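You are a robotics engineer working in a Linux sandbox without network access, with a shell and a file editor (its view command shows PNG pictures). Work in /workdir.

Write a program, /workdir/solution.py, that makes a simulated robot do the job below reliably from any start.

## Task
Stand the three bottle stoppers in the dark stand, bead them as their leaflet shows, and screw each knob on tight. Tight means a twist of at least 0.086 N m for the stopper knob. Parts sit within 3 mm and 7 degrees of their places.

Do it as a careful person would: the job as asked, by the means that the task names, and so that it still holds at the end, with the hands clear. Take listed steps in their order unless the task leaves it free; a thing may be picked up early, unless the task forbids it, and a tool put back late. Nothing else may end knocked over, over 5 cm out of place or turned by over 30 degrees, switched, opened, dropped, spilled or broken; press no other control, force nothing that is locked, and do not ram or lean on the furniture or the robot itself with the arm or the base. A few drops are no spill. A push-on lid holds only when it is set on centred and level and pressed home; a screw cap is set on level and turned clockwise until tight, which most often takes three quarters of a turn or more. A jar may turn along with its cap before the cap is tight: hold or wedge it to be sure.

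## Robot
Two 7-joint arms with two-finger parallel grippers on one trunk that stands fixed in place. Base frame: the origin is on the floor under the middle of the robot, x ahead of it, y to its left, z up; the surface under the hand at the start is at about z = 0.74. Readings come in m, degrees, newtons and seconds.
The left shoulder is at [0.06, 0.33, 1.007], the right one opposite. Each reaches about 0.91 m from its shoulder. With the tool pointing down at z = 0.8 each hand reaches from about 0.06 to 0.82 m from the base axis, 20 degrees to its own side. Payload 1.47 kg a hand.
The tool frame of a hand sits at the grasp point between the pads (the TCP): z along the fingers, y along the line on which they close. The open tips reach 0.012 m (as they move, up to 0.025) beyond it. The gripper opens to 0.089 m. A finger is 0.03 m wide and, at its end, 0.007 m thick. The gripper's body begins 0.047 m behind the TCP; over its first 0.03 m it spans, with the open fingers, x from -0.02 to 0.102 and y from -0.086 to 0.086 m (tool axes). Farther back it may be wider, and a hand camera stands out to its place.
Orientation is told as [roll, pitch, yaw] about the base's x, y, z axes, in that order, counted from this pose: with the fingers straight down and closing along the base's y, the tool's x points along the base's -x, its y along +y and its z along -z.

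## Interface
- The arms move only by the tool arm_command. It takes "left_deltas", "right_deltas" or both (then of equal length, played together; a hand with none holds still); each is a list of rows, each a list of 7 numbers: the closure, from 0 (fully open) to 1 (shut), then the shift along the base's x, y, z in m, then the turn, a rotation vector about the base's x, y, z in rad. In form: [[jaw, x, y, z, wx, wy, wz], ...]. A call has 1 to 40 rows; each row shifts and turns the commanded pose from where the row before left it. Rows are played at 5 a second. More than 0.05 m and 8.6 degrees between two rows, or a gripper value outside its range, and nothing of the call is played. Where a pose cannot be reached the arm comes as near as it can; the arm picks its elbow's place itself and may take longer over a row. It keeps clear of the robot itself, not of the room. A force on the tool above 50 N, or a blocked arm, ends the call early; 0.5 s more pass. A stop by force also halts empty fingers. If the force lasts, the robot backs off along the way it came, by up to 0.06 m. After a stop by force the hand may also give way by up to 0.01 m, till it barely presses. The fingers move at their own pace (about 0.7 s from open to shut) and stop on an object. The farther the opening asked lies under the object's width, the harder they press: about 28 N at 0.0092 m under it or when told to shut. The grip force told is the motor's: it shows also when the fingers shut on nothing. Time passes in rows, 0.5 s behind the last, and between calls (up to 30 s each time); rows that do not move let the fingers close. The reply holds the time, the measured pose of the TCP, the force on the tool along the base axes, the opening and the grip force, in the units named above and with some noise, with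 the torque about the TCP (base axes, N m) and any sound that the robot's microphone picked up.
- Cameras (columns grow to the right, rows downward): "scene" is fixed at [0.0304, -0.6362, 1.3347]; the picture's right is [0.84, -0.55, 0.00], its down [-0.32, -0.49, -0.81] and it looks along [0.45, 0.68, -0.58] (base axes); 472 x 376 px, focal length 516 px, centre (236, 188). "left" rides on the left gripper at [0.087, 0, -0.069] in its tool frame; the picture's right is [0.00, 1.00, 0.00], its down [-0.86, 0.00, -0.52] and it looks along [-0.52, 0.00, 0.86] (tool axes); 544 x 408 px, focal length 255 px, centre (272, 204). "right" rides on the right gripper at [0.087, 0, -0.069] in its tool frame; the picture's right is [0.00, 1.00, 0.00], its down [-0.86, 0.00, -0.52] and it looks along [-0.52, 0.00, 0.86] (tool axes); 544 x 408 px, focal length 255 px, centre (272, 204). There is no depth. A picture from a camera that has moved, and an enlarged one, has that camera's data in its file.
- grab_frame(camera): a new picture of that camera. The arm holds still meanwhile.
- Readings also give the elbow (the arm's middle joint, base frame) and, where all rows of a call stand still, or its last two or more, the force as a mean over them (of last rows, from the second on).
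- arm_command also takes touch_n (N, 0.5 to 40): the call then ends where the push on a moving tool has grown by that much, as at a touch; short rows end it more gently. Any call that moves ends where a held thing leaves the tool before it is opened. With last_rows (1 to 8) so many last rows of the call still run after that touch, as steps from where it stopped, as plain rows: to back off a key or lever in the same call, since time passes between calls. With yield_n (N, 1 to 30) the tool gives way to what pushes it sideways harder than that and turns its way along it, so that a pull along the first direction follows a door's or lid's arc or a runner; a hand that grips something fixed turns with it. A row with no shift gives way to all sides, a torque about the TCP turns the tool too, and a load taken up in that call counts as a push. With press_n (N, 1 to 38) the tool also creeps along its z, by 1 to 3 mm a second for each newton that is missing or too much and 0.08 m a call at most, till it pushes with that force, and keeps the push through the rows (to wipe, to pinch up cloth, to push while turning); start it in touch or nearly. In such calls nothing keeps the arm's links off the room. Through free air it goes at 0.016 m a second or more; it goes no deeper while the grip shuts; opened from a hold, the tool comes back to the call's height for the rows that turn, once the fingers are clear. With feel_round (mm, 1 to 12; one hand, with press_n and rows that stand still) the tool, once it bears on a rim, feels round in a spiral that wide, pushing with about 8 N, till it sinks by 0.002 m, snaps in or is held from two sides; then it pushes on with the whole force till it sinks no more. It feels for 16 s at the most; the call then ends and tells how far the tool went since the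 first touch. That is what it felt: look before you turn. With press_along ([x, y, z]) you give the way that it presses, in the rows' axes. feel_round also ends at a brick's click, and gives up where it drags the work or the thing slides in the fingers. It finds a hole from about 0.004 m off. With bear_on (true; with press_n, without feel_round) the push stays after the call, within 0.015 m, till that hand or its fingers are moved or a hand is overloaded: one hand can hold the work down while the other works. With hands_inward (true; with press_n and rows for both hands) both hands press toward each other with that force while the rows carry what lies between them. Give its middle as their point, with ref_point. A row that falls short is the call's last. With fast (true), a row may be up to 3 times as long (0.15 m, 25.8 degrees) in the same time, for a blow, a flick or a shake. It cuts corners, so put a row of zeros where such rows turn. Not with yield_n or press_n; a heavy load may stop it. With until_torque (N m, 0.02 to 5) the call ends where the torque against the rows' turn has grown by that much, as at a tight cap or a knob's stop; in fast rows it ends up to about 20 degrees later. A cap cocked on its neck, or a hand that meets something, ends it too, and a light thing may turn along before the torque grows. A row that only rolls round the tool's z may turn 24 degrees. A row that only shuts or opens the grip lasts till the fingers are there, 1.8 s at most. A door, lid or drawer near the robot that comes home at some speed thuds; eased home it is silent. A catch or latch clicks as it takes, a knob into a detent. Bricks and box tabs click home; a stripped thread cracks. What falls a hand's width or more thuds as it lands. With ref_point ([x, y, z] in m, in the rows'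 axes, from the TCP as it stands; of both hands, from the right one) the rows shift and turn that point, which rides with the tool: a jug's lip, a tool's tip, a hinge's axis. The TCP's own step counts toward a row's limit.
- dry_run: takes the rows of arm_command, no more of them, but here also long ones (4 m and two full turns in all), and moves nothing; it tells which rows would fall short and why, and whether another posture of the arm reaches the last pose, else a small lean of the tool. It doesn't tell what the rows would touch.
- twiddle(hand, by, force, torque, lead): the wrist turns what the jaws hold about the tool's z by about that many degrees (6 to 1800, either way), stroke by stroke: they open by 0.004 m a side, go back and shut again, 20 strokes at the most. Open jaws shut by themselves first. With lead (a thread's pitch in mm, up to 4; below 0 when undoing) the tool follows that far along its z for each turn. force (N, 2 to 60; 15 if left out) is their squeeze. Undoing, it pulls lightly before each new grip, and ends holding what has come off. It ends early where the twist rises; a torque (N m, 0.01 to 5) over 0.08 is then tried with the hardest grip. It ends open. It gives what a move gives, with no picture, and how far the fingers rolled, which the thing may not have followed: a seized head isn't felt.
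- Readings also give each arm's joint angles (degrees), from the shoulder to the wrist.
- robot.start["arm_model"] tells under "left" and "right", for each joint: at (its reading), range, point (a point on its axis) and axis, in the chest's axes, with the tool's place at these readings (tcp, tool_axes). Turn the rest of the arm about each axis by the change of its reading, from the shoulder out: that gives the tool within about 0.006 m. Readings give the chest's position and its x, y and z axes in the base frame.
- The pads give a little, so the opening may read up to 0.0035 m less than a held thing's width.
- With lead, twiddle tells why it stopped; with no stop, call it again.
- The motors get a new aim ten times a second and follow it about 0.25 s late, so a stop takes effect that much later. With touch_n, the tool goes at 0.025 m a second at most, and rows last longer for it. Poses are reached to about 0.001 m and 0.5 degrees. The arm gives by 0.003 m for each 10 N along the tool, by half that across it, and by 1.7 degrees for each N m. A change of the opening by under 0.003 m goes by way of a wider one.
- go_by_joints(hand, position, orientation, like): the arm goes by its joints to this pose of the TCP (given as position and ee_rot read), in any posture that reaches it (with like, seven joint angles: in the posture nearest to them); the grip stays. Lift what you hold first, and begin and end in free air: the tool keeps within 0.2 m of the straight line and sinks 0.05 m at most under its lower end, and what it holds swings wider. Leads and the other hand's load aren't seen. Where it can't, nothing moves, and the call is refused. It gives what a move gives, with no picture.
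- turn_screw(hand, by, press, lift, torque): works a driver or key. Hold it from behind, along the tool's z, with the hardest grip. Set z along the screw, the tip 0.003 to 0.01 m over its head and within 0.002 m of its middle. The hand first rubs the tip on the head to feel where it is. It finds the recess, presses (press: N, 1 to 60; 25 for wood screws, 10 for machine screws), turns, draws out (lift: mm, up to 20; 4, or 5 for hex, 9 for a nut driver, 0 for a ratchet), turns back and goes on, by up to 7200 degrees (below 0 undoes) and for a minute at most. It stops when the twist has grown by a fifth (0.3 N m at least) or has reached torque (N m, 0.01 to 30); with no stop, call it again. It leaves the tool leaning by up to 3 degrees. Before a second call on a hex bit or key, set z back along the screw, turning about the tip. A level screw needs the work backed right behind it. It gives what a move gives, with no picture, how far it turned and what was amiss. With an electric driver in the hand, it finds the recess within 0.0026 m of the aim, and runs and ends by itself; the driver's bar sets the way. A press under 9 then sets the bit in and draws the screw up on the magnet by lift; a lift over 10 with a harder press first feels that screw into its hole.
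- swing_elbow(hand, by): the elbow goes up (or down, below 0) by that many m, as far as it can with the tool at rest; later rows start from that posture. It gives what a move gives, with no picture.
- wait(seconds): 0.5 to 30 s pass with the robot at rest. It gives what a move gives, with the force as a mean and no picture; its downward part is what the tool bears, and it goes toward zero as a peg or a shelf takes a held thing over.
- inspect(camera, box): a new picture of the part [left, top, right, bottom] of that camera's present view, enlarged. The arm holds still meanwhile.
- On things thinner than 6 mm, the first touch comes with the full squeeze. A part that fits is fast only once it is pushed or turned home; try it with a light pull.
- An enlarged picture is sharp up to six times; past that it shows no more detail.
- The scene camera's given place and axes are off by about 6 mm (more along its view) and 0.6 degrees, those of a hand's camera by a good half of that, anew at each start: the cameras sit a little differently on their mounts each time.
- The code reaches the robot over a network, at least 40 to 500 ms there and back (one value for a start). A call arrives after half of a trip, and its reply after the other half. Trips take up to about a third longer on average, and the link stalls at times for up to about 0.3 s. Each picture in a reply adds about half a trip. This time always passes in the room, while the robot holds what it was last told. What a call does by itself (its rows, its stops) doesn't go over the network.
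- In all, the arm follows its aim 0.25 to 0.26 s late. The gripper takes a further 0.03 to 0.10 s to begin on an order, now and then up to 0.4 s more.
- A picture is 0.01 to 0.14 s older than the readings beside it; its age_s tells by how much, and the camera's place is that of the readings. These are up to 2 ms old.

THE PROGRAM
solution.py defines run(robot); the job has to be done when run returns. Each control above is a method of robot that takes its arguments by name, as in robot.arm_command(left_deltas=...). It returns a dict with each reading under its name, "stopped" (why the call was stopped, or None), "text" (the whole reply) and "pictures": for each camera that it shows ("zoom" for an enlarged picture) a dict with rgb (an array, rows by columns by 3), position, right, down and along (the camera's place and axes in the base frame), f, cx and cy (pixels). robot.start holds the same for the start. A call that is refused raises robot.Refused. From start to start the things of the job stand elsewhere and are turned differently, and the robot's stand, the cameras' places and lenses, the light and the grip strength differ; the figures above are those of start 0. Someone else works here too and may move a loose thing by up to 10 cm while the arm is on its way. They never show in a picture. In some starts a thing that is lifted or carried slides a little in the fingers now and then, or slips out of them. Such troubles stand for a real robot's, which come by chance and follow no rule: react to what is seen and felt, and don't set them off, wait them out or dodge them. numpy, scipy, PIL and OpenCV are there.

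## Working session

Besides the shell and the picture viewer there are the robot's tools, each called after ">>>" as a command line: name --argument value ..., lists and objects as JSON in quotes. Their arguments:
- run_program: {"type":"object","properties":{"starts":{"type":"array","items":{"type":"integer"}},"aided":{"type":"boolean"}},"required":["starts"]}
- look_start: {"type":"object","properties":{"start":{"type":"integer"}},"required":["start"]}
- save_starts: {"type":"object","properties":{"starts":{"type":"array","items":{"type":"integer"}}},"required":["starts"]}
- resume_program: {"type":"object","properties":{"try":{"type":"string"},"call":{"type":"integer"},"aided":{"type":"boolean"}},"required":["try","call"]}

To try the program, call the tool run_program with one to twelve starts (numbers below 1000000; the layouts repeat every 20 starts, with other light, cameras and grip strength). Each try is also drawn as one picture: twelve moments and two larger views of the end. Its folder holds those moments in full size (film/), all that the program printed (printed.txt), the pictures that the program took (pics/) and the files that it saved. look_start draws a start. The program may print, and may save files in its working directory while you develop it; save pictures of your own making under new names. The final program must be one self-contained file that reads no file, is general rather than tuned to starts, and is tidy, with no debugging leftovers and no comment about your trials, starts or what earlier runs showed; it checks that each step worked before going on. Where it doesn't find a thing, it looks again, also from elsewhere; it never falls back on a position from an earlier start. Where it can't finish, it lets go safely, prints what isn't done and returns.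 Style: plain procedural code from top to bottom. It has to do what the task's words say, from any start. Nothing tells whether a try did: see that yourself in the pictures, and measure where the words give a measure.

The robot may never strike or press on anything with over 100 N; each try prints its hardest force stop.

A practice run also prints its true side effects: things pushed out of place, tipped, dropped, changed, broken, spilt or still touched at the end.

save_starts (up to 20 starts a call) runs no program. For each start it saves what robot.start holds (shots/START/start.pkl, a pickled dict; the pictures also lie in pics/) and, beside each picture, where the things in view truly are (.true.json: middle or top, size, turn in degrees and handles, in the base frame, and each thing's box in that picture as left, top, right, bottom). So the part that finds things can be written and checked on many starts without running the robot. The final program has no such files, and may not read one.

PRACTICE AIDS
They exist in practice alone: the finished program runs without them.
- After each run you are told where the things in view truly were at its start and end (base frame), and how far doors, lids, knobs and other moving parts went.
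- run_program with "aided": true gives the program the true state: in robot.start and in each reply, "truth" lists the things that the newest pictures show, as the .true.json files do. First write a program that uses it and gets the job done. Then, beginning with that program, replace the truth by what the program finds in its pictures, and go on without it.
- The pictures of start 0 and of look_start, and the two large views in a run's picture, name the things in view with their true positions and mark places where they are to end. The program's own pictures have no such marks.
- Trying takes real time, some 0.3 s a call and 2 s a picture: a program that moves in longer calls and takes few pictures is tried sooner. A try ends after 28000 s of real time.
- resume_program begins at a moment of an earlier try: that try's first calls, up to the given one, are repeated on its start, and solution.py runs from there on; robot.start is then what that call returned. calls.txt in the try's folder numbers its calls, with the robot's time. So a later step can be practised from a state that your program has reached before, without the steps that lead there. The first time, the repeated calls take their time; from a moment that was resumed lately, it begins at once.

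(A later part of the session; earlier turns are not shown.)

```bash
cd /workdir; cat src/70_job.py; cat my/dev.py; cat mk.sh; cat my/ed.py
```

```text
# ---------------------------------------------------------------- the steps of the job

def rod_grips(hand, stopper):
    """The ways in which a hand might grip a stopper by its rod and then hold it upright, as arrays, with their costs."""
    tipped = lean("stopper", stopper.axis)
    turns = (range(0, 360, 10), (0, 10, 20)) if tipped < 7 else ([bearing(stopper.axis)], tipped - np.arange(20, 61, 5))
    yaw, pitch, along, aside = combinations(*turns, (0.031, 0.041, 0.051), (0, -0.008, 0.008))
    frames, spot, point = axes(yaw, pitch), np.outer(along, stopper.axis), np.outer(aside, [1, 0, 0]) + 0.015 * UP
    place = stopper.centre + spot - apply(frames, point)
    map_room(stopper)
    cost = crowding(clearance(hand_balls(0, 0.014), place, frames), 0.01) + strain(hand, place + 0.085 * UP, yaw, pitch)
    cost += 0.2 * np.abs(pitch - tipped) + 400 * (along - 0.031 + np.abs(aside))
    return Record(cost=cost, yaw=yaw, pitch=pitch, place=place, spot=spot, point=point)


def draw_stopper(stopper):
    """Take up a stopper by its rod, and return the hand that has it."""
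    ends = (seat(W.stand, stopper.number), stopper.centre)
    hand = min(HANDS, key=lambda hand: rod_grips(hand, stopper).cost.min() + 2 * W.arm[hand].parked
               + W.failures * W.random.uniform() + 10 * cdist(ends, [W.shoulder[hand]]).max())
    make_way(hand)
    find_stopper(hand, stopper)
    ways = rod_grips(hand, stopper)
    set_fingers(hand, 0.014)
    best = go_to_best(hand, ways.cost, ways.place, ways.yaw, ways.pitch, -0.055 * UP)
    grip(hand, stopper, 0.0038, ways.point[best], ways.spot[best], 0.055)
    shift(hand, 0.025 * UP, 0.01)
    return hand


def refit_held_stopper(hand, picture):
    """See how far the held stopper has slid along its rod and swung between the pads."""
    arm, held = W.arm[hand], W.arm[hand].held
    place, frame = tool(hand)
    pivot, slack = place + frame @ held.point, np.array([0.002, 0.001, 0.021])
    found = [best_on_grid(CONE_AND_HEAD, [picture], pivot + 0.05 * swung[:, 2], -swung[:, 2], slack, swung, 0)
             for swung in axes(arm.yaw, np.arange(-45, 46, 1.5))]
    found = [fit(CONE_AND_HEAD, [picture], pose.centre, [pose.axis], [0.001, 0.001, 0.002], [0, 2, 0], axes(arm.yaw))
             for pose in sorted(found, key=lambda pose: -pose.score)[:5]]
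    seen = max(found, key=lambda pose: pose.score)
    if seen.score > SURE["stopper"] / 4:
        held.centre, held.axis = (seen.centre - place) @ frame, seen.axis @ frame


def over_hole(hand, home):
    """Hold the stopper upright above its home, however it has shifted in the fingers. Returns a picture of both."""
    held, yaws = W.arm[hand].held, np.arange(0, 360, 10)
    for _ in range(3):
        pitch, centre = np.degrees(np.arctan2(held.axis[0], -held.axis[2])), held.centre
        frames = axes(yaws, pitch)
        places = home - frames @ held.centre
        go_to_best(hand, crowding(clearance(hand_balls(0, 0.014), places, frames), 0.015), places, yaws, pitch, -0.075 * UP)
        picture = snap_at(hand, [home, home + 0.05 * UP], 0.04)
        refit_held_stopper(hand, picture)
        if np.linalg.norm(held.centre - centre) < 0.007 and lean("stopper", tool(hand)[1] @ held.axis) < 6:
            break
    return picture


def sink_stopper(hand, block):
    """Stand the held stopper in its hole of the stand or the holder."""
    held = W.arm[hand].held
    stopper = held.thing
    home = seat(block, stopper.number)
    mouth = locate("hole", HOLE, over_hole(hand, home), home * [1, 1, 0] + (block.top - 0.0008) * UP, UP, [0.007, 0.007, 0])
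    settle(hand, mouth + 0.009 * UP, held.centre - 0.059 * held.axis)
    shift(hand, -0.045 * UP, 0.005, touch_n=5) or shift(hand, -0.014 * UP, 0.0015, touch_n=4)
    place, frame = tool(hand)
    if (place + frame @ held.centre)[2] > HEAD_TOP + 0.015:
        shift(hand, 0.06 * UP, 0.01)
        raise Trouble("it does not go into the hole")
    stopper.centre, stopper.axis, stopper.placed = mouth * [1, 1, 0] + HEAD_TOP * UP, UP, block is W.stand
    W.things.append(stopper)
    let_go(hand, 0.055)


def stand_stopper(stopper):
    """Move a stopper to the stand, and see that it stands there."""
    if W.failures and not carrier(stopper):
        seek_stopper(stopper)
    if not stopper.placed:
        hand = carrier(stopper) or draw_stopper(stopper)
        sink_stopper(hand, W.stand)
        find_stopper(hand, stopper)


def refit_held_part(hand, picture):
    """See whether the held part has shifted or swung between the pads."""
    held = W.arm[hand].held
    place, frame = tool(hand)
    seen = fit(SHAPE[held.thing.kind], [picture], place + frame @ held.centre, [frame @ held.axis],
               [0.004, 0.001, 0], [0, 2, 0], axes(W.arm[hand].yaw))
    if seen.score > SURE[held.thing.kind] / 2:
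        held.centre, held.axis = (seen.centre - place) @ frame, seen.axis @ frame


def over_rod(hand, stopper, wish=None):
    """Bring the held part above a stopper's rod."""
    arm, held = W.arm[hand], W.arm[hand].held
    map_room(stopper)
    yaws = np.arange(0, 360, 10)
    frames = axes(yaws, arm.pitch)
    places = plumb(stopper, release_height(held.thing.kind, stopper)) - frames @ held.centre
    cost = crowding(clearance(hand_balls(held.width, held.width + 0.01), places, frames), 0.015)
    cost += 3 * np.abs(heading(yaws) @ heading(W.stand.yaw)) ** 8
    if wish is not None:
        cost += 0.1 * np.abs(wrist_yaw(hand, places, yaws) - wish)
    hover = ROD_TIP + 0.018 + SHAPE[held.thing.kind].height / 2
    go_to_best(hand, cost, places, yaws, arm.pitch, (release_height(held.thing.kind, stopper) - hover) * UP)


def release_height(kind, stopper):
    """The height of a part's middle when the hand has led it down the rod."""
    return max(stack_top(stopper) + SHAPE[kind].height / 2 + 0.002, ROD_TIP - 0.028)


def find_tip(hand, stopper, depth):
    """Lower the held part until the rod's tip is this deep in its hole, trying in a spiral about where it seems to be."""
    arm, held = W.arm[hand], W.arm[hand].held
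    shape = SHAPE[held.thing.kind]
    for misses in range(16):
        picture = snap_at(hand, [arm.place + arm.axes @ held.centre, plumb(stopper, stack_top(stopper))], 0.021)
        refit_held_part(hand, picture)
        stopper.centre = locate("stopper", upper_end(stopper), picture, stopper.centre, UP, [0.008, 0.008, 0])
        mouth = held.centre - shape.height / 2 * held.axis
        nudge = 0.0005 * np.sqrt(max(misses - 1, 0)) * heading(arm.yaw + 137.5 * (misses - 1))
        settle(hand, plumb(stopper, ROD_TIP + 0.007) + nudge, mouth)
        if shift(hand, -(depth + 0.011) * UP, 0.001, touch_n=3):
            press_down(hand, 5)
        place, frame = tool(hand)
        sunk = ROD_TIP - (place + frame @ mouth)[2]
        if sunk > depth:
            return

        # One picture cannot tell how far the part has slid up or down in the fingers; its touch on the tip does.
        if not 0 < sunk < 0.0012:
            held.centre = held.centre + np.clip(sunk, -0.005, 0.005) * UP @ frame
        shift(hand, (0.018 + max(sunk, 0)) * UP, 0.01)
    raise Trouble("it does not go onto the rod")


def on_rod(hand, stopper, kind):
    """Whether the next part, of this kind, is seen on a stopper. Three views decide where there is any doubt."""
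    thread = 0.003 * (kind == "knob")
    centre = plumb(stopper, stack_top(stopper) + SHAPE[kind].height / 2 + thread)
    map_room(stopper)
    pictures = [look(hand, centre, 0.03, 45)]
    if not W.failures and fit(SHAPE[kind], pictures, centre, [UP], [0.002, 0.002, thread]).score > 0.6 * SURE[kind]:
        return True
    yaw = W.arm[hand].yaw
    pictures += [look(hand, centre, 0.03, 45, yaw + turn) for turn in (100, -100)]
    return fit(SHAPE[kind], pictures, centre, [UP], [0.005, 0.005, thread + 0.001]).score > 0.4 * SURE[kind]


def thread_bead(stopper, kind):
    """Put the next bead on a stopper, unless a try that seemed to fail has left it there."""
    if not (W.failures and on_rod(nearer_hand(stopper), stopper, kind)):
        hand = fetch(kind, stopper)
        held = W.arm[hand].held
        over_rod(hand, stopper)
        find_tip(hand, stopper, 0.009)
        place, frame = tool(hand)
        shift(hand, min(release_height(kind, stopper) - (place + frame @ held.centre)[2], 0) * UP, 0.004, touch_n=4)
        let_go(hand, CRUISE - tool(hand)[0][2])
        if not on_rod(hand, stopper, kind):
            raise Trouble("it has not stayed on the rod")
    stopper.beads.append(kind)


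def head_holds(hand, stopper):
    """Poses in which a hand grips a stopper's head, below the beads and from its own side, and their costs."""
    map_room(stopper)
    sides, pitches = combinations(range(-20, 151, 5), (-55, -60, -65))
    yaws = -SIDE[hand] * sides
    frames = axes(yaws, pitches)

    # The lowest corners of the fingers rest on the stand, and their sloping ends reach a little past
    # the middle of the head. Flatter fingers do that without meeting a bead that is wider than the head.
    wide_bead = max(SHAPE[kind].radius for kind in PATTERNS[stopper.number]) > SHAPE["stopper"].radius
    short = 0.0104 / np.tan(np.radians(-pitches)) - (0.0017 if wide_bead else 0.0035)
    places = plumb(stopper, STAND.top + 0.0012) - heading(yaws) * short[:, None] - frames @ [PAD, 0, TIP_REACH]
    balls = hand_balls(0.024, 0.04)
    clear = np.minimum(clearance(balls, places, frames), clearance(balls, places - 0.04 * frames[..., 2], frames))
    cost = crowding(clear, 0.012) + 0.04 * np.abs(sides - 80) + (0.7 * (pitches + 65) if wide_bead else -0.2 * (pitches + 55))
    return cost, places, yaws, pitches


def serving_cost(hand, kind, stopper):
    """The cost of putting a part on a stopper with this hand; for a knob, the other hand must hold the stopper."""
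    cost = strain(hand, plumb(stopper, CRUISE), wrist_middle(hand, stopper.centre), 0)
    if kind == "knob":
        holds, *poses = head_holds(OTHER[hand], stopper)
        cost = cost + (holds + strain(OTHER[hand], *poses)).min()
    return float(cost)


def hold_head(hand, stopper):
    """Grip a stopper by its head, so that it cannot turn."""
    arm = W.arm[hand]
    set_fingers(hand, 0.04)
    find_stopper(hand, stopper)
    cost, places, yaws, pitches = head_holds(hand, stopper)
    best = go_to_best(hand, cost, places, yaws, pitches, 0.04 * axes(yaws, pitches)[..., 2])
    target, along = places[best] + 0.003 * UP, arm.axes[:, 2]
    settle(hand, target - 0.04 * along, np.zeros(3))
    shift(hand, 0.04 * along, 0.005, touch_n=3)
    settle(hand, target, np.zeros(3), touch_n=3)
    shift(hand, -0.007 * UP, 0.0007, touch_n=1.5)
    for _ in range(4):
        set_fingers(hand, 0)
        spare = opening(hand) - 2 * SHAPE["stopper"].radius
        if -0.0018 < spare < 0.0007:
            return
        set_fingers(hand, 0.04)
        shift(hand, -np.sign(spare) * 0.0018 * heading(arm.yaw))
    raise Trouble("the other hand does not get hold of the head")


def stroke(hand, stopper):
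    """The yaws at which a clockwise stroke of the wrist over this stopper begins and ends."""
    return wrist_middle(hand, stopper.centre) + np.array([135, -135])


def roll(hand, to_yaw, step, **options):
    """Turn the hand about its own axis. Returns why it was stopped, or None."""
    arm = W.arm[hand]
    count = max(1, int(np.ceil(abs(to_yaw - arm.yaw) / step)))
    turn = -arm.axes[:, 2] * np.radians(to_yaw - arm.yaw) / count
    return play(hand, [[arm.jaw, 0, 0, 0, *turn.tolist()]] * count, **options)


def start_thread(hand, stopper):
    """Set the held knob on the rod's tip and turn it, and try by a light pull that the thread holds it."""
    arm, held = W.arm[hand], W.arm[hand].held
    first, last = stroke(hand, stopper)
    over_rod(hand, stopper, first)
    find_tip(hand, stopper, 0.0023)
    middle = arm.place + arm.axes @ held.centre
    poses = [(middle - axes(yaw) @ held.centre, yaw, 0) for yaw in np.linspace(arm.yaw, last, 36)[1:]]
    play(hand, rows_to(hand, poses, 0.04, 8.4)[::2], until_torque=0.1)
    if not shift(hand, 0.009 * UP, 0.0007, touch_n=3):
        raise Trouble("the thread did not catch")
    stopper.capped = True
    let_go(hand, 0.03)


def find_knob(hand, stopper):
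    """Look from two sides at the knob on a stopper, and return its middle."""
    place = plumb(stopper, KNOB_SEATED + 0.002)
    pictures = [look(hand, place, 0.028, 30, yaw) for yaw in sorted(stroke(hand, stopper), key=lambda yaw: abs(yaw - W.arm[hand].yaw))]
    seen = fit(SHAPE["knob"], pictures, place, [UP], 0.004)
    if seen.score < SURE["knob"] / 2:
        raise Trouble("the knob is not on the rod")
    return seen.centre


def turn_knob(hand, stopper, place, slowly):
    """Grip the knob, turn it by one stroke and let go. Returns whether the twist ended the stroke."""
    arm, width = W.arm[hand], 2 * SHAPE["knob"].radius
    first, last = stroke(hand, stopper)
    if arm.yaw < last + 90:
        roll(hand, first, 23)
    go(hand, (arm.place, arm.yaw, 0))
    settle(hand, place, np.zeros(3))
    set_fingers(hand, 0)
    if abs(opening(hand) - width) > 0.003:
        raise Trouble("the fingers miss the knob")
    stopped = roll(hand, arm.yaw - 88, 4, until_torque=TIGHT) if slowly else roll(hand, last, 23, until_torque=TIGHT / 2)
    set_fingers(hand, width + 0.009)
    if abs(opening(OTHER[hand]) - 2 * SHAPE["stopper"].radius) > 0.003:
        raise Trouble("the other hand has lost the head")
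    return "torque" in (stopped or "")


def tighten(hand, stopper):
    """Turn the knob briskly while it runs free, then slowly until it has stood the full twist twice running."""
    set_fingers(hand, 2 * SHAPE["knob"].radius + 0.009)
    place = find_knob(hand, stopper) * [1, 1, 0] + (KNOB_SEATED - 0.0045 + TIP_REACH) * UP
    go(hand, (place + 0.03 * UP, stroke(hand, stopper)[0], 0))
    settle(hand, place + 0.03 * UP, np.zeros(3))
    if shift(hand, -0.028 * UP, 0.005, touch_n=4):
        raise Trouble("the fingers do not pass the knob")
    strokes = []
    for _ in range(18):
        slowly = any(resisted for _, resisted in strokes[-2:])
        strokes.append((slowly, turn_knob(hand, stopper, place, slowly)))
        if strokes[-2:] == [(True, True)] * 2:
            shift(hand, 0.03 * UP, 0.01)
            return
    raise Trouble("the knob does not get tight")


def screw_knob(stopper):
    """Screw a knob onto a stopper with one hand while the other holds the stopper."""
    if W.failures:
        stopper.capped = on_rod(nearer_hand(stopper), stopper, "knob")
    hand = min(HANDS, key=lambda hand: serving_cost(hand, "knob", stopper)) if stopper.capped else fetch("knob", stopper)
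    park(hand)
    hold_head(OTHER[hand], stopper)
    if not stopper.capped:
        start_thread(hand, stopper)
    tighten(hand, stopper)
    if find_knob(hand, stopper)[2] > KNOB_SEATED + 0.002:
        raise Trouble("the knob has not come down onto the beads")
    withdraw()


def prepare():
    """Find everything and calibrate both hand cameras."""
    pictures = overviews()
    for hand in HANDS:
        measure_cast(hand, [picture for picture in pictures if picture.hand == hand])
    survey(pictures)
    for hand in HANDS:
        calibrate(hand, pictures)
    survey(pictures)


def withdraw():
    """Park both hands, last one that holds a stopper's head. They keep what they carry and let go of all else."""
    for hand in sorted(HANDS, key=lambda hand: -W.arm[hand].pitch):
        arm = W.arm[hand]
        if arm.pitch < -50 and not arm.held:
            set_fingers(hand, 0.04)
            shift(hand, 0.004 * UP - 0.045 * arm.axes[:, 2], 0.01)
        elif arm.jaw == 1 and not arm.held:
            set_fingers(hand, opening(hand) + 0.01)
        park(hand)


def put_down(kinds):
    """Put down what the hands carry, if it is of these kinds: a stopper in the holder, a part on the mat."""
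    for hand, arm in W.arm.items():
        if arm.held and arm.held.thing.kind in kinds:
            if arm.held.thing.kind == "stopper":
                sink_stopper(hand, W.holder)
            else:
                set_down(hand, arm.held.pitch)
            park(hand)


def attempt(name, step, *arguments):
    """Do a step; after a failure, look at everything anew and try again. Returns whether it is done."""
    for W.failures in range(5):
        try:
            if W.failures:
                withdraw()
                survey(overviews())
                put_down(PARTS)
            step(*arguments)
            return True
        except (Trouble, W.robot.Refused) as trouble:
            print(f"{name}: {trouble}")
    return False


def finish():
    withdraw()
    put_down(SHAPE)


def run(robot):
    W.robot, W.now, W.random = robot, dict(robot.start), np.random.default_rng(0)
    W.shoulder = {hand: np.add(robot.start["arm_model"][hand]["point"][0], robot.start["chest position"]) for hand in HANDS}
    W.arm = {hand: Record(jaw=0, yaw=wrist_middle(hand, tool(hand)[0]), held=None, parked=False) for hand in HANDS}
    W.view = {hand: Record(size=np.array(shot["rgb"].shape[1::-1]), f=shot["f"]) for hand, shot in robot.start["pictures"].items()}
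    W.mount, W.cast = {hand: np.zeros(6) for hand in HANDS}, {hand: np.zeros(2) for hand in HANDS}
    W.stand, W.holder = Record(**vars(STAND), yaw=90), Record(**vars(HOLDER), yaw=90)
    W.stoppers = [Record(kind="stopper", number=number, axis=UP, beads=[], placed=False, capped=False) for number in range(3)]
    steps = [("finding the things", prepare)]
    steps += [(f"standing stopper {stopper.number + 1}", stand_stopper, stopper) for stopper in W.stoppers]
    steps += [(f"{PATTERNS[stopper.number][level]} bead on stopper {stopper.number + 1}", thread_bead, stopper, PATTERNS[stopper.number][level])
              for level in range(4) for stopper in W.stoppers if level < len(PATTERNS[stopper.number])]
    steps += [(f"knob on stopper {stopper.number + 1}", screw_knob, stopper) for stopper in W.stoppers]
    for hand in reversed(HANDS):
        command(hand, *tool(hand))
        take_rest_posture(hand)
    for done, step in enumerate(steps):
        if not attempt(*step):
            print("Not done:", ", ".join(name for name, *_ in steps[done:]))
            attempt("letting go", finish)
            return


# ---- development wrapper (never part of the final program)
import resource, pickle, time as _time, traceback as _tb
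np.set_printoptions(precision=1, suppress=True, linewidth=200)
_T0 = _time.time(); _LOG = open('log.txt', 'w'); _FITS = []; _PICS = []; _TRUTH = {}
def L(*a):
    print('%6.1f' % W.now.get('time', 0), *a, *(['real %d' % (_time.time() - _T0)] if a[0] == '==' else []), file=_LOG, flush=True)
_snap, _fit, _run, _attempt, _play, _best, _survey, _calibrate = snap, fit, run, attempt, play, go_to_best, survey, calibrate
def snap(hand, box):
    p = _snap(hand, box); p.n = len(_PICS)
    _PICS.append(dict(hand=hand, jpg=cv2.imencode('.png', p.rgb.astype(np.uint8))[1], at=p.at, axes=p.axes, f=p.f, middle=p.middle, tool=tool(hand), who=sys._getframe(2).f_code.co_name + '/' + sys._getframe(3).f_code.co_name, truth=W.robot.last.get('truth'), time=W.now['time']))
    return p
import sys
def _name(shape):
    return next((k for k, v in {**SHAPE, 'hole': HOLE, 'whole': CONE_AND_HEAD}.items() if v is shape), 'rod')
def fit(shape, pictures, centre, ways, slack, tilt=0.0, frame=np.eye(3)):
    r = _fit(shape, pictures, centre, ways, slack, tilt, frame)
    who = sys._getframe(1).f_code.co_name
    if who == 'locate': who = sys._getframe(2).f_code.co_name
    _FITS.append(dict(who=who, name=_name(shape), shape=dict(vars(shape)), pics=[p.n for p in pictures], centre0=np.array(centre), axis0=np.array(ways[0]), slack=slack, tilt=tilt, frame=frame, centre=r.centre.copy(), axis=r.axis.copy(), score=r.score, mount=dict(W.mount)))
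    if who not in ('calibrate', 'refit_held_stopper', '<listcomp>') and len(ways) not in (13, 25):
        tr = [np.array(t['centre']) + (_name(shape) in ('stopper', 'rod', 'whole')) * -0.001 * UP for t in _PICS[pictures[-1].n]['truth'] or [] if 'dark' not in t['name']]
        e = min((r.centre - t for t in tr), key=np.linalg.norm, default=None)
        L('  fit#%d' % (len(_FITS) - 1), who, _name(shape), 'p%d' % pictures[-1].n, '%.2f' % r.score, 'moved', (r.centre - centre) * 1000, 'lean %d' % lean('knob', r.axis), *(['err', e * 1000] if e is not None and np.linalg.norm(e) < 0.015 else []))
    return r
def play(hand, rows, **options):
    r = _play(hand, rows, **options)
    if r: L('  stop', sys._getframe(2).f_code.co_name, options, r[11:30], 'z %.4f' % tool(hand)[0][2], 'F', W.now[hand + '_force'], *(['T', W.now[hand + '_wrist_torque'][2], W.now[OTHER[hand] + '_wrist_torque'][2], 'open', opening(hand), opening(OTHER[hand]), 'grip', W.now[hand + '_gripper_force']] if 'until_torque' in options else []))
    return r
def go_to_best(hand, cost, places, yaws, pitches, approach=np.zeros(3)):
    b = _best(hand, cost, places, yaws, pitches, approach); a = W.arm[hand]; who = sys._getframe(1).f_code.co_name
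    if who != 'look' or cost[b] > 8: L('  at', who, hand, np.round(a.place * 1000), 'yaw %d pitch %d cost %.1f' % (a.yaw, round(a.pitch), cost[b]), 'off', (tool(hand)[0] - a.place) * 1000, 'J', np.round(W.now[hand + '_joint angles']).astype(int))
    return b
_refit = refit_held_stopper
def refit_held_stopper(hand, picture):
    _refit(hand, picture); h = W.arm[hand].held; place, frame = tool(hand); c = place + frame @ h.centre
    tr = min((t for t in _PICS[picture.n]['truth'] or [] if 'bottle' in t['name']), key=lambda t: np.linalg.norm(t['centre'] - c), default=None)
    L('  held p%d' % picture.n, h.centre * 1000, 'lean %.1f' % lean('stopper', frame @ h.axis), *(['err', (c + 0.001 * UP - tr['centre']) @ frame * 1000, tr['tilt']] if tr else []))
_press = press_down
def press_down(hand, force):
    _press(hand, force); L('  pressed z %.4f' % tool(hand)[0][2])
def survey(pictures):
    _survey(pictures); L('survey stand', W.stand.centre[:2] * 1000, round(W.stand.yaw), 'holder', W.holder.centre[:2] * 1000, ' '.join('%s%.2f(%d,%d)' % (p.kind[:2], p.score, *(p.centre[:2] * 1000)) for p in W.things if p.kind != 'stopper'))
def calibrate(hand, pictures):
    _calibrate(hand, pictures); L('calib', hand, W.mount[hand] * 1000, W.stand.centre * 1000, round(W.stand.yaw, 1))
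def attempt(name, step, *a):
    if STOP_AT and name.startswith(STOP_AT): raise KeyboardInterrupt
    if ONLY and not any(w in name for w in ONLY): return True
    L('==', name, 'MB', resource.getrusage(0).ru_maxrss // 1024)
    def logged(*a):
        try: return step(*a)
        except Trouble as t:
            L('!! ', name, t, [f.name for f in _tb.extract_tb(t.__traceback__)][2:]); raise
    return _attempt(name, logged, *a)
class _Robot:
    def __init__(s, r): s.r = r; s.start = r.start; s.Refused = r.Refused; s.last = {}; s.n = 0
    def __getattr__(s, k):
        def call(**kw):
            if W.now.get('time', 0) > 2300: L('!! too long'); raise KeyboardInterrupt
            try: s.last = r = getattr(s.r, k)(**kw); s.n += 1
            except s.Refused as e: L('  REFUSED', k, kw if k == 'go_by_joints' else '', e, W.now['left_joint angles'], W.now['right_joint angles'], W.now['left_elbow'], W.now['right_elbow']); raise
            for line in r['text'].split('\n'):
                if any(w in line for w in ('thud', 'crack', 'click', 'heard', 'sound')): L('  SOUND', line[:100])
            return r
        return call
STOP_AT = ONLY = None
def run(robot):
    t0 = _time.time()
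    try: _run(_Robot(robot))
    except KeyboardInterrupt: pass
    except Exception:
        print(_tb.format_exc()[-900:])
    print('time', W.now['time'], 'calls', W.robot.n, 'real %d' % (_time.time() - t0), 'MB', resource.getrusage(0).ru_maxrss // 1024)
    pickle.dump(dict(pics=_PICS, fits=_FITS, cast=W.cast, mount=W.mount), open('dev.pkl', 'wb'))
#!/bin/bash
# mk.sh [extra python line]: development build
cd /workdir; cat src/*.py my/dev.py > solution.py; [ -n "$1" ] && echo "$1" >> solution.py; python -m pyflakes solution.py 2>/dev/null | head; python -c "import solution"
def sub(p,old,new):
    p='/workdir/'+p; s=open(p).read(); assert s.count(old)==1,(p,old,s.count(old)); open(p,'w').write(s.replace(old,new))
def cut(p,a,b,new):
    p='/workdir/'+p; s=open(p).read(); i=s.index(a); j=s.index(b,i) if b else len(s); open(p,'w').write(s[:i]+new+s[j:])
```

```bash
cd /workdir; cat src/20_pictures.py src/30_survey.py
```

```text
# ---------------------------------------------------------------- pictures

def snap(hand, box):
    """An enlarged picture of a box of the hand camera's view."""
    shot = W.robot.inspect(camera=hand, box=[int(round(edge)) for edge in box])["pictures"]["zoom"]
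    return Record(hand=hand, rgb=np.asarray(shot["rgb"], np.float32), at=np.array(shot["position"]),
                  axes=np.array([shot["right"], shot["down"], shot["along"]]).T, f=shot["f"],
                  middle=np.array([shot["cx"], shot["cy"]]) - 0.5, edges=None, hidden=[])


def snap_at(hand, places, radius):
    """A picture that takes in everything within this radius of one or more places."""
    tcp, frame = tool(hand)
    view = W.view[hand]
    local = (np.atleast_2d(places) - tcp - frame @ CAMERA_AT) @ frame @ CAMERA_AXES
    pixels = view.size / 2 + view.f * local[:, :2] / local[:, 2:]
    margin = view.f * radius * np.linalg.norm(local, axis=1, keepdims=True) / local[:, 2:] ** 2
    low, high = (pixels - margin).min(0), (pixels + margin).max(0)
    half = view.size / 2 * np.clip(((high - low) / view.size).max(), 1 / 6, 1)
    middle = np.clip((low + high) / 2, half, view.size - half)
    return snap(hand, [*(middle - half), *(middle + half)])


def eye(picture):
    """The camera's place and axes, with the measured error of its mount taken out."""
    mount = W.mount[picture.hand]
    return picture.at + picture.axes @ mount[:3], picture.axes @ Rotation.from_rotvec(mount[3:]).as_matrix()


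def project(picture, points):
    at, frame = eye(picture)
    local = (points - at) @ frame
    return picture.middle + picture.f * local[..., :2] / local[..., 2:]


def sample(image, pixels):
    """Image values at a rows x columns x 2 array of pixels."""
    return cv2.remap(image, np.asarray(pixels, np.float32), None, cv2.INTER_LINEAR)


def tones(picture):
    """For each pixel: red over green, blue over green and brightness, as logarithms, without colour cast."""
    red, green, blue = np.log(picture.rgb + 4).transpose(2, 0, 1)
    cast = W.cast[picture.hand][:, None, None] * (picture.rgb[..., 1] < 250)      # overexposed pixels have none
    return np.dstack([red - green - cast[0], blue - green - cast[1], np.log(picture.rgb.mean(2) + 4)]).astype(np.float32)


def measure_cast(hand, pictures):
    """Find a camera's colour cast as the shift that best explains both the wood and the mat."""
    W.cast[hand] = np.zeros(2)
    colours = np.concatenate([tones(picture)[::3, ::3, :2].reshape(-1, 2) for picture in pictures])
    bins = np.arange(-1, 1, 0.005)
    counts = ndimage.gaussian_filter(np.histogram2d(*colours.T, bins=[bins, bins])[0], 3)
    wood, mat = (ndimage.shift(counts, -np.array(COLOUR[name]) / 0.005, order=1) for name in ("wood", "mat"))
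    W.cast[hand] = bins[list(np.unravel_index(np.argmax(wood * mat), counts.shape))]


def likeness(tone, name):
    """How well each pixel has the named colour, from 0 to 1. Its hue counts more than its strength."""
    strength = float(np.hypot(*COLOUR[name]))
    red, blue = (value / strength for value in COLOUR[name])
    along = tone[..., 0] * red + tone[..., 1] * blue - strength
    across = tone[..., 0] * blue - tone[..., 1] * red
    return np.exp(-0.5 * ((along / (0.04 + 0.22 * strength)) ** 2 + (across / (0.04 + 0.1 * strength)) ** 2))


def edges(picture):
    """A coarse and a fine field of the picture's sharp edges: the direction of each, doubled, as a vector."""
    if picture.edges is None:
        image = cv2.GaussianBlur(np.log(picture.rgb + 40), (0, 0), 1.2)
        down, right = np.gradient(image, axis=(0, 1))
        power = (right ** 2 + down ** 2).sum(2)
        sharp = np.clip((np.sqrt(power) / (cv2.GaussianBlur(np.sqrt(power), (0, 0), 2.5) + 1e-6) - 0.9) / 0.3, 0, 1)
        field = np.dstack([(right ** 2 - down ** 2).sum(2), 2 * (right * down).sum(2)])
        field *= (sharp / (ndimage.maximum_filter(power, 5) + 3 * np.median(power) + 2e-5))[..., None]
        picture.edges = [cv2.GaussianBlur(field, (0, 0), blur) for blur in (4.0, 1.4)]
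        picture.light = cv2.GaussianBlur(np.log(picture.rgb.mean(2) + 10), (0, 0), 3)
    return picture.edges


def outline(shape, centre, axis, at):
    """Points on the visible edges of a turned shape, and a near point on the same edge for each."""
    radius, height = shape.profile.T
    above = (at - centre) @ axis
    front = at - centre - above * axis + 1e-7
    away, front = np.linalg.norm(front), unit(front)
    widens, rises = np.diff(radius), np.diff(height) + 1e-9
    reach = np.arccos(np.clip((radius[:-1] + widens / rises * (above - height[:-1])) / away, -1, 1))

    # Edges are straight pieces in (radius, height, angle from the front).
    chain = np.c_[np.repeat(shape.profile, 2, axis=0)[1:-1], np.repeat(reach, 2)]
    pieces = list(zip(chain, chain[1:]))
    pieces += [([*shape.profile[k], 0], [*shape.profile[k], min(reach[k - 1:k + 1])]) for k in shape.creases]
    pieces += [([r, z, 0], [r, z, np.pi]) for r, z in shape.mouths if (above - z) * np.sign(z) > 0]
    first, last = np.array(pieces).transpose(1, 0, 2)
    length = np.linalg.norm((last - first) * np.c_[np.ones((len(first), 2)), first[:, 0]], axis=1)
    length[(first[:, 2] == last[:, 2]) & (np.sin(first[:, 2]) < 1e-6)] = 0
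    spacing = length.sum() / 56
    marks = (np.arange(56) + 0.5) * spacing
    index = np.searchsorted(np.cumsum(length), marks)
    way = (last - first)[index] / length[index, None]
    spots = last[index] - way * (np.cumsum(length)[index] - marks)[:, None]
    pairs = np.array([spots, spots + way * spacing / 10])

    r, z, angle = np.concatenate([pairs, pairs * [1, 1, -1]], axis=1).T
    local = np.stack([r * np.cos(angle), r * np.sin(angle), z], -1)
    ray = local[:, :1] + unit([away, 0, above]) * np.arange(0.001, 0.03, 0.001)[:, None]
    hidden = np.hypot(ray[..., 0], ray[..., 1]) < np.interp(ray[..., 2], height, radius, 0, 0) - 0.0005
    hidden &= np.abs(ray[..., 2] - height[[0, -1]].mean()) < np.ptp(height) / 2 - 0.0003
    points = centre + local[~hidden.any(1)] @ np.array([front, np.cross(axis, front), axis])
    return points[:, 0], points[:, 1]


def moved(points, centre, shifts, turns):
    return points + shifts[:, None] + np.cross(turns[:, None], points - centre)


def scores(shape, pictures, centre, axis, shifts, turns, fine):
    """How much of the shape's edges the pictures show after each of these small shifts and turns."""
    total = 0
    for picture in pictures:
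        at, frame = eye(picture)
        points, near = outline(shape, centre, axis, at)
        pixels = project(picture, points)
        along = 10 * (project(picture, near) - pixels)
        angle, length = 2 * np.arctan2(along[:, 1], along[:, 0]), np.linalg.norm(along, axis=1)
        scale = picture.f / ((centre - at) @ frame[:, 2])

        # Edges that fall on the same line in the picture count only once.
        reach = max(0.0005 * scale, 0.6 * length.max())
        crowd = np.exp(-0.5 * (cdist(pixels, pixels) / reach) ** 2) @ length / (2.5 * reach)
        weight = length / np.maximum(crowd, 1) / (scale * (2 * shape.radius + shape.height) * np.pi / 2)

        field = sample(edges(picture)[fine], project(picture, moved(points, centre, shifts, turns)))
        total = total + (-field[..., 0] * np.cos(angle) - field[..., 1] * np.sin(angle) - 0.04 * (1 + fine)) @ weight

        # A mouth that faces the camera is darker than the face to either side of it.
        facing = unit(at - centre) @ axis
        if abs(facing) > 0.3 and np.any(shape.mouths[:, 1] * facing > 0):
            spots = centre + np.sign(facing) * shape.height / 2 * axis + np.outer([0, -0.0045, 0.0045], unit(np.cross(axis, at - centre)))
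            light = sample(picture.light, project(picture, moved(spots, centre, shifts, turns)))
            total = total + np.clip(0.2 * (light[:, 1:].min(1) - light[:, 0]), -0.1, 0.1)
    return total / len(pictures)


def best_on_grid(shape, pictures, centre, axis, slack, frame, fine):
    """The best pose on a coarse or a fine grid that reaches as far as slack along the frame's axes."""
    counts = np.ceil(slack / (0.0004 if fine else max(0.001, slack.min() / 8))).astype(int)
    grid = combinations(*[np.arange(-n, n + 1) / max(n, 1) for n in counts]).T * slack @ frame.T
    score = scores(shape, pictures, centre, axis, grid, np.zeros((1, 3)), fine)
    return Record(centre=centre + grid[score.argmax()], axis=np.array(axis), score=score.max(), fine=fine)


def fit(shape, pictures, centre, ways, slack, tilt=0.0, frame=np.eye(3)):
    """Where a shape is in the pictures, with a score from 0 to 1.

    It is sought within slack of the centre along the frame's axes, with its own axis along one of
    the ways; tilt tells how far it may turn from that about the frame's axes.
    """
    slack, tilt = np.ones(3) * slack, np.radians(np.ones(3) * tilt)
    found = sorted((best_on_grid(shape, pictures, centre, way, slack, frame, 0) for way in ways), key=lambda pose: -pose.score)[:5]
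    if len(ways) == 1:
        found.append(best_on_grid(shape, pictures, centre, ways[0], slack, frame, 1))
    random = np.random.default_rng(0)
    for pose in found:
        for count in range(4 * pose.fine, 14):
            steps = 0.78 ** count * random.standard_normal((150, 6)) * np.r_[np.minimum(slack, 0.001), tilt]
            shifts, turns = steps[:, :3] @ frame.T, steps[:, 3:] @ frame.T
            score = scores(shape, pictures, pose.centre, pose.axis, shifts, turns, int(count > 2))
            best = np.argsort(score)[-6:]
            pose.centre = pose.centre + shifts[best].mean(0)
            pose.axis = Rotation.from_rotvec(turns[best].mean(0)).apply(pose.axis)
            pose.score = score[best].mean()
    return max(found, key=lambda pose: pose.score)


# ---------------------------------------------------------------- finding things from above

def cell(place):
    """The row and column of a place on the map, which has a cell for each square millimetre."""
    index = np.round((np.asarray(place)[..., :2] - MAP_CORNER) * 1000).astype(int)
    return tuple(np.moveaxis(np.clip(index, 0, np.array(MAP_SIZE) - 1), -1, 0))


def map_places(height):
    rows, columns = np.indices(MAP_SIZE) / 1000
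    return np.dstack([rows + MAP_CORNER[0], columns + MAP_CORNER[1], np.full(MAP_SIZE, height)])


def corners(block, margin=0.0):
    along, across = heading(block.yaw) * (block.length / 2 + margin), heading(block.yaw + 90) * (block.width / 2 + margin)
    return np.array([[*(block.centre + a * along + b * across)[:2], z]
                     for z in (TABLE, block.top) for a, b in ((1, 1), (1, -1), (-1, -1), (-1, 1))])


def from_above(pictures, height, names, blocks=()):
    """Maps at this height of the brightness and the named colours, each a mean over the pictures that show it."""
    total, count = np.zeros((1 + len(names), *MAP_SIZE), np.float32), np.zeros(MAP_SIZE, np.float32)
    places = map_places(height)
    for picture in pictures:
        tone = tones(picture)
        seen = np.ones(tone.shape[:2], np.float32)
        for points in picture.hidden + [corners(block, 0.002) for block in blocks]:
            cv2.fillConvexPoly(seen, cv2.convexHull(project(picture, points).astype(np.int32)), 0)
        pixels = project(picture, places).astype(np.float32)
        count += sample(seen, pixels)
        for layer, values in zip(total, [tone[..., 2], *(likeness(tone, name) for name in names)]):
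            layer += sample(seen * values, pixels)
    total /= np.where(count > 0.5, count, np.nan)
    return dict(zip(["light", *names], total))


def top_view(pictures, height, names, blocks):
    """The same maps, and one of how bare each cell is: mat, wood or cloth."""
    view = from_above(pictures, height, ["mat", "wood", "cloth", *names], blocks)
    return {**view, "bare": np.maximum.reduce([view["mat"], view["wood"], view["cloth"]])}


def around(image, inner, outer):
    """The mean of a map over a ring about each cell, its radii in mm, leaving out unseen cells."""
    distance = np.hypot(*(np.indices([2 * int(outer) + 1] * 2) - int(outer)))
    ring = ((distance >= inner) & (distance <= outer)).astype(np.float32)
    seen = np.isfinite(image)
    total, count = (cv2.filter2D(np.float32(layer), -1, ring / ring.sum()) for layer in (np.where(seen, image, 0), seen))
    return total / np.maximum(count, 0.6)


def moved_map(image, by):
    return cv2.warpAffine(image, np.c_[np.eye(2), by[1::-1]], image.shape[::-1])


def circle_of(image, radius):
    """A map's values at twelve places on a circle about each cell, the lowest first."""
    smooth = around(image, 0, 3)
    values = np.empty((12, *MAP_SIZE), np.float32)
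    for number in range(12):
        values[number] = moved_map(smooth, radius * heading(30 * number))
    values.sort(axis=0)
    return values


def peaks(response, least, height):
    """The places where a map is highest, as (value, place)."""
    found = np.argwhere((response == ndimage.maximum_filter(response, 15)) & (response > least))
    return [(response[i, j], np.array([*(MAP_CORNER + [i / 1000, j / 1000]), height])) for i, j in found]


def find_block(pictures, block):
    """Place the stand or the holder where its colour is broken by three holes in a row, empty or not."""
    colour = from_above(pictures, block.top, [block.colour])[block.colour]
    hole = circle_of(colour, 17)[:6].mean(0) - around(colour, 0, 9)
    likely = np.float32(np.exp(-(W.off_mat / 0.025) ** 2))
    found = []
    for yaw in block.yaw + np.arange(-90, 90):
        row = [moved_map(hole, side * block.spacing * 1000 * heading(yaw)) for side in (-1, 0, 1)]
        response = likely * (np.minimum.reduce(row) + sum(row) / 3) / 2
        found.append((response.max(), yaw, *np.unravel_index(response.argmax(), MAP_SIZE)))
    score, yaw, *index = max(found)
    if score < 0.15:
        raise Trouble(f"the {block.name} is not to be seen")
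    block.centre, block.yaw = np.array([*(MAP_CORNER + np.array(index) / 1000), block.top]), yaw


def seat(block, number):
    """The top of the head of a stopper that stands in a hole of the stand or the holder."""
    return block.centre + (1 - number) * block.spacing * heading(block.yaw) + (HEAD_TOP - block.top) * UP


def patches(mask, width, least):
    """The connected parts of a mask that are this wide and have this many cells, each as a mask."""
    disc = cv2.getStructuringElement(cv2.MORPH_ELLIPSE, (width, width))
    labels, _ = ndimage.label(cv2.morphologyEx(np.uint8(mask), cv2.MORPH_OPEN, disc))
    return [labels == label for label, size in enumerate(np.bincount(labels.ravel())) if label and size >= least]


def rectangle(mask, top):
    """The smallest block that stands on a mask."""
    middle, sides, yaw = cv2.minAreaRect(np.argwhere(mask).astype(np.float32))
    return Record(centre=np.array([*(MAP_CORNER + np.array(middle) / 1000), top]), top=top,
                  yaw=yaw + 90 * np.argmax(sides), length=max(sides) / 1000, width=min(sides) / 1000)


def post(centre, radius, top):
    return Record(centre=np.array(centre), yaw=0, length=2 * radius, width=2 * radius, top=top, round=True)


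def put_on(heights, *blocks):
    """Raise a map of heights to the tops of these blocks."""
    for block in blocks:
        layer = np.zeros(MAP_SIZE, np.float32)
        if hasattr(block, "round"):
            cv2.circle(layer, cell(block.centre)[::-1], round(block.width * 500), float(block.top), -1)
        else:
            cv2.fillConvexPoly(layer, np.int32(cell(corners(block)[:4])[::-1]).T, float(block.top))
        np.maximum(heights, layer, out=heights)
    return heights


def covered(*blocks):
    """A mask of the cells on which these blocks stand."""
    return put_on(np.zeros(MAP_SIZE, np.float32), *blocks) > 0


def map_mat(pictures):
    green = patches(from_above(pictures, TABLE, ["mat"])["mat"] > 0.55, 9, 3000)
    if not green:
        raise Trouble("the mat is not to be seen")
    W.mat = rectangle(np.any(green, axis=0), TABLE)
    W.off_mat = ndimage.distance_transform_edt(~covered(W.mat)) / 1000


def map_ground(view):
    """Map the heights of the pin boards, the leaflet and whatever else stands beside the mat."""
    W.ground = np.full(MAP_SIZE, TABLE, np.float32)

    wood = ndimage.binary_fill_holes((view["wood"] > np.maximum(view["mat"], 0.05)) & (W.off_mat == 0))
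    for patch in patches(wood, 31, 8000):
        board = rectangle(patch, BOARD_TOP)
        pins = [post(board.centre + a * heading(board.yaw) + b * heading(board.yaw + 90), 0.002, PIN_TOP) for a, b in PINS]
        put_on(W.ground, board, *pins)

    bare = ndimage.binary_opening(view["bare"] > 0.6, iterations=2)
    for patch in patches(ndimage.binary_fill_holes(bare) & ~bare & (W.off_mat > 0.02), 9, 0):
        W.ground[patch] = CLUTTER_TOP

    x = map_places(TABLE)[..., 0]
    paper = ndimage.binary_closing(view["white"] > 0.45, iterations=3) & (x > corners(W.mat)[:, 0].max())
    last_seen = np.where(np.isfinite(view["white"]), x, corners(W.mat)[:, 0].max()).max(0)
    front = np.min([np.where(patch, x, 1).min(0) for patch in patches(paper, 3, 600)] + [last_seen], axis=0)
    behind = x - ndimage.minimum_filter1d(front, 41)
    slope = np.minimum(TABLE + 0.02 + behind / np.tan(np.radians(LEAFLET_LEAN)), LEAFLET_TOP)
    W.leaflet = behind > 0
    W.ground = np.float32(np.where(W.leaflet, np.maximum(W.ground, slope), W.ground))


def likeliest(things, gap):
    """The things in the order of their scores, without those that are within a gap of a better one."""
    kept = []
    for thing in sorted(things, key=lambda thing: -thing.score):
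        if all(np.linalg.norm((thing.centre - other.centre)[:2]) > gap for other in kept):
            kept.append(thing)
    return kept


def find_parts(pictures, floor, likely, blocks):
    """All that looks like a loose bead or knob on a floor, weighted by a map of where one is likely."""
    view = top_view(pictures, floor + 0.012, [*PARTS, "glaring gold", "stand"], blocks)
    view["gold"] = np.minimum(view["gold"] + view["glaring gold"] * (view["light"] > np.log(135)), 1)
    bare = np.maximum(view["bare"], view["stand"] * (floor > BOARD_TOP + 0.001))
    found = []
    for kind in PARTS:
        radius = SHAPE[kind].radius * 1000
        response = around(view[kind], 0, 0.85 * radius) - circle_of(view[kind], radius + 6)[-4:].mean(0)
        response *= np.clip(1.6 * around(bare, radius + 3, radius + 7), 0, 1)
        if kind in GREY:
            brighter = around(view["light"], 0.4 * radius, 0.85 * radius) - around(view["light"], radius + 3, radius + 9)
            response *= 0.75 + 0.25 * np.tanh((brighter - 0.15) / 0.1) * (1 if kind == "white" else -1)
        found += [Record(kind=kind, centre=place, axis=UP, score=value)
                  for value, place in peaks(response * likely, 0.12, np.min(floor) + 0.012)]
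    return likeliest(found, 0.014)


def find_grey_patches(pictures, blocks):
    """All that looks like a fallen stopper, on the mat or on what stands there."""
    found = []
    for height in TABLE + np.array([0.012, 0.028, 0.044, 0.06]):
        grey = from_above(pictures, height, ["knob"], blocks)["knob"]
        response = around(grey, 0, 12) * around(grey, 12, 25) - 3 * around(grey, 40, 55) ** 2
        found += [Record(centre=place, score=value) for value, place in peaks(response * (W.off_mat == 0), 0.005, height)]
    return likeliest(found, 0.03)
```

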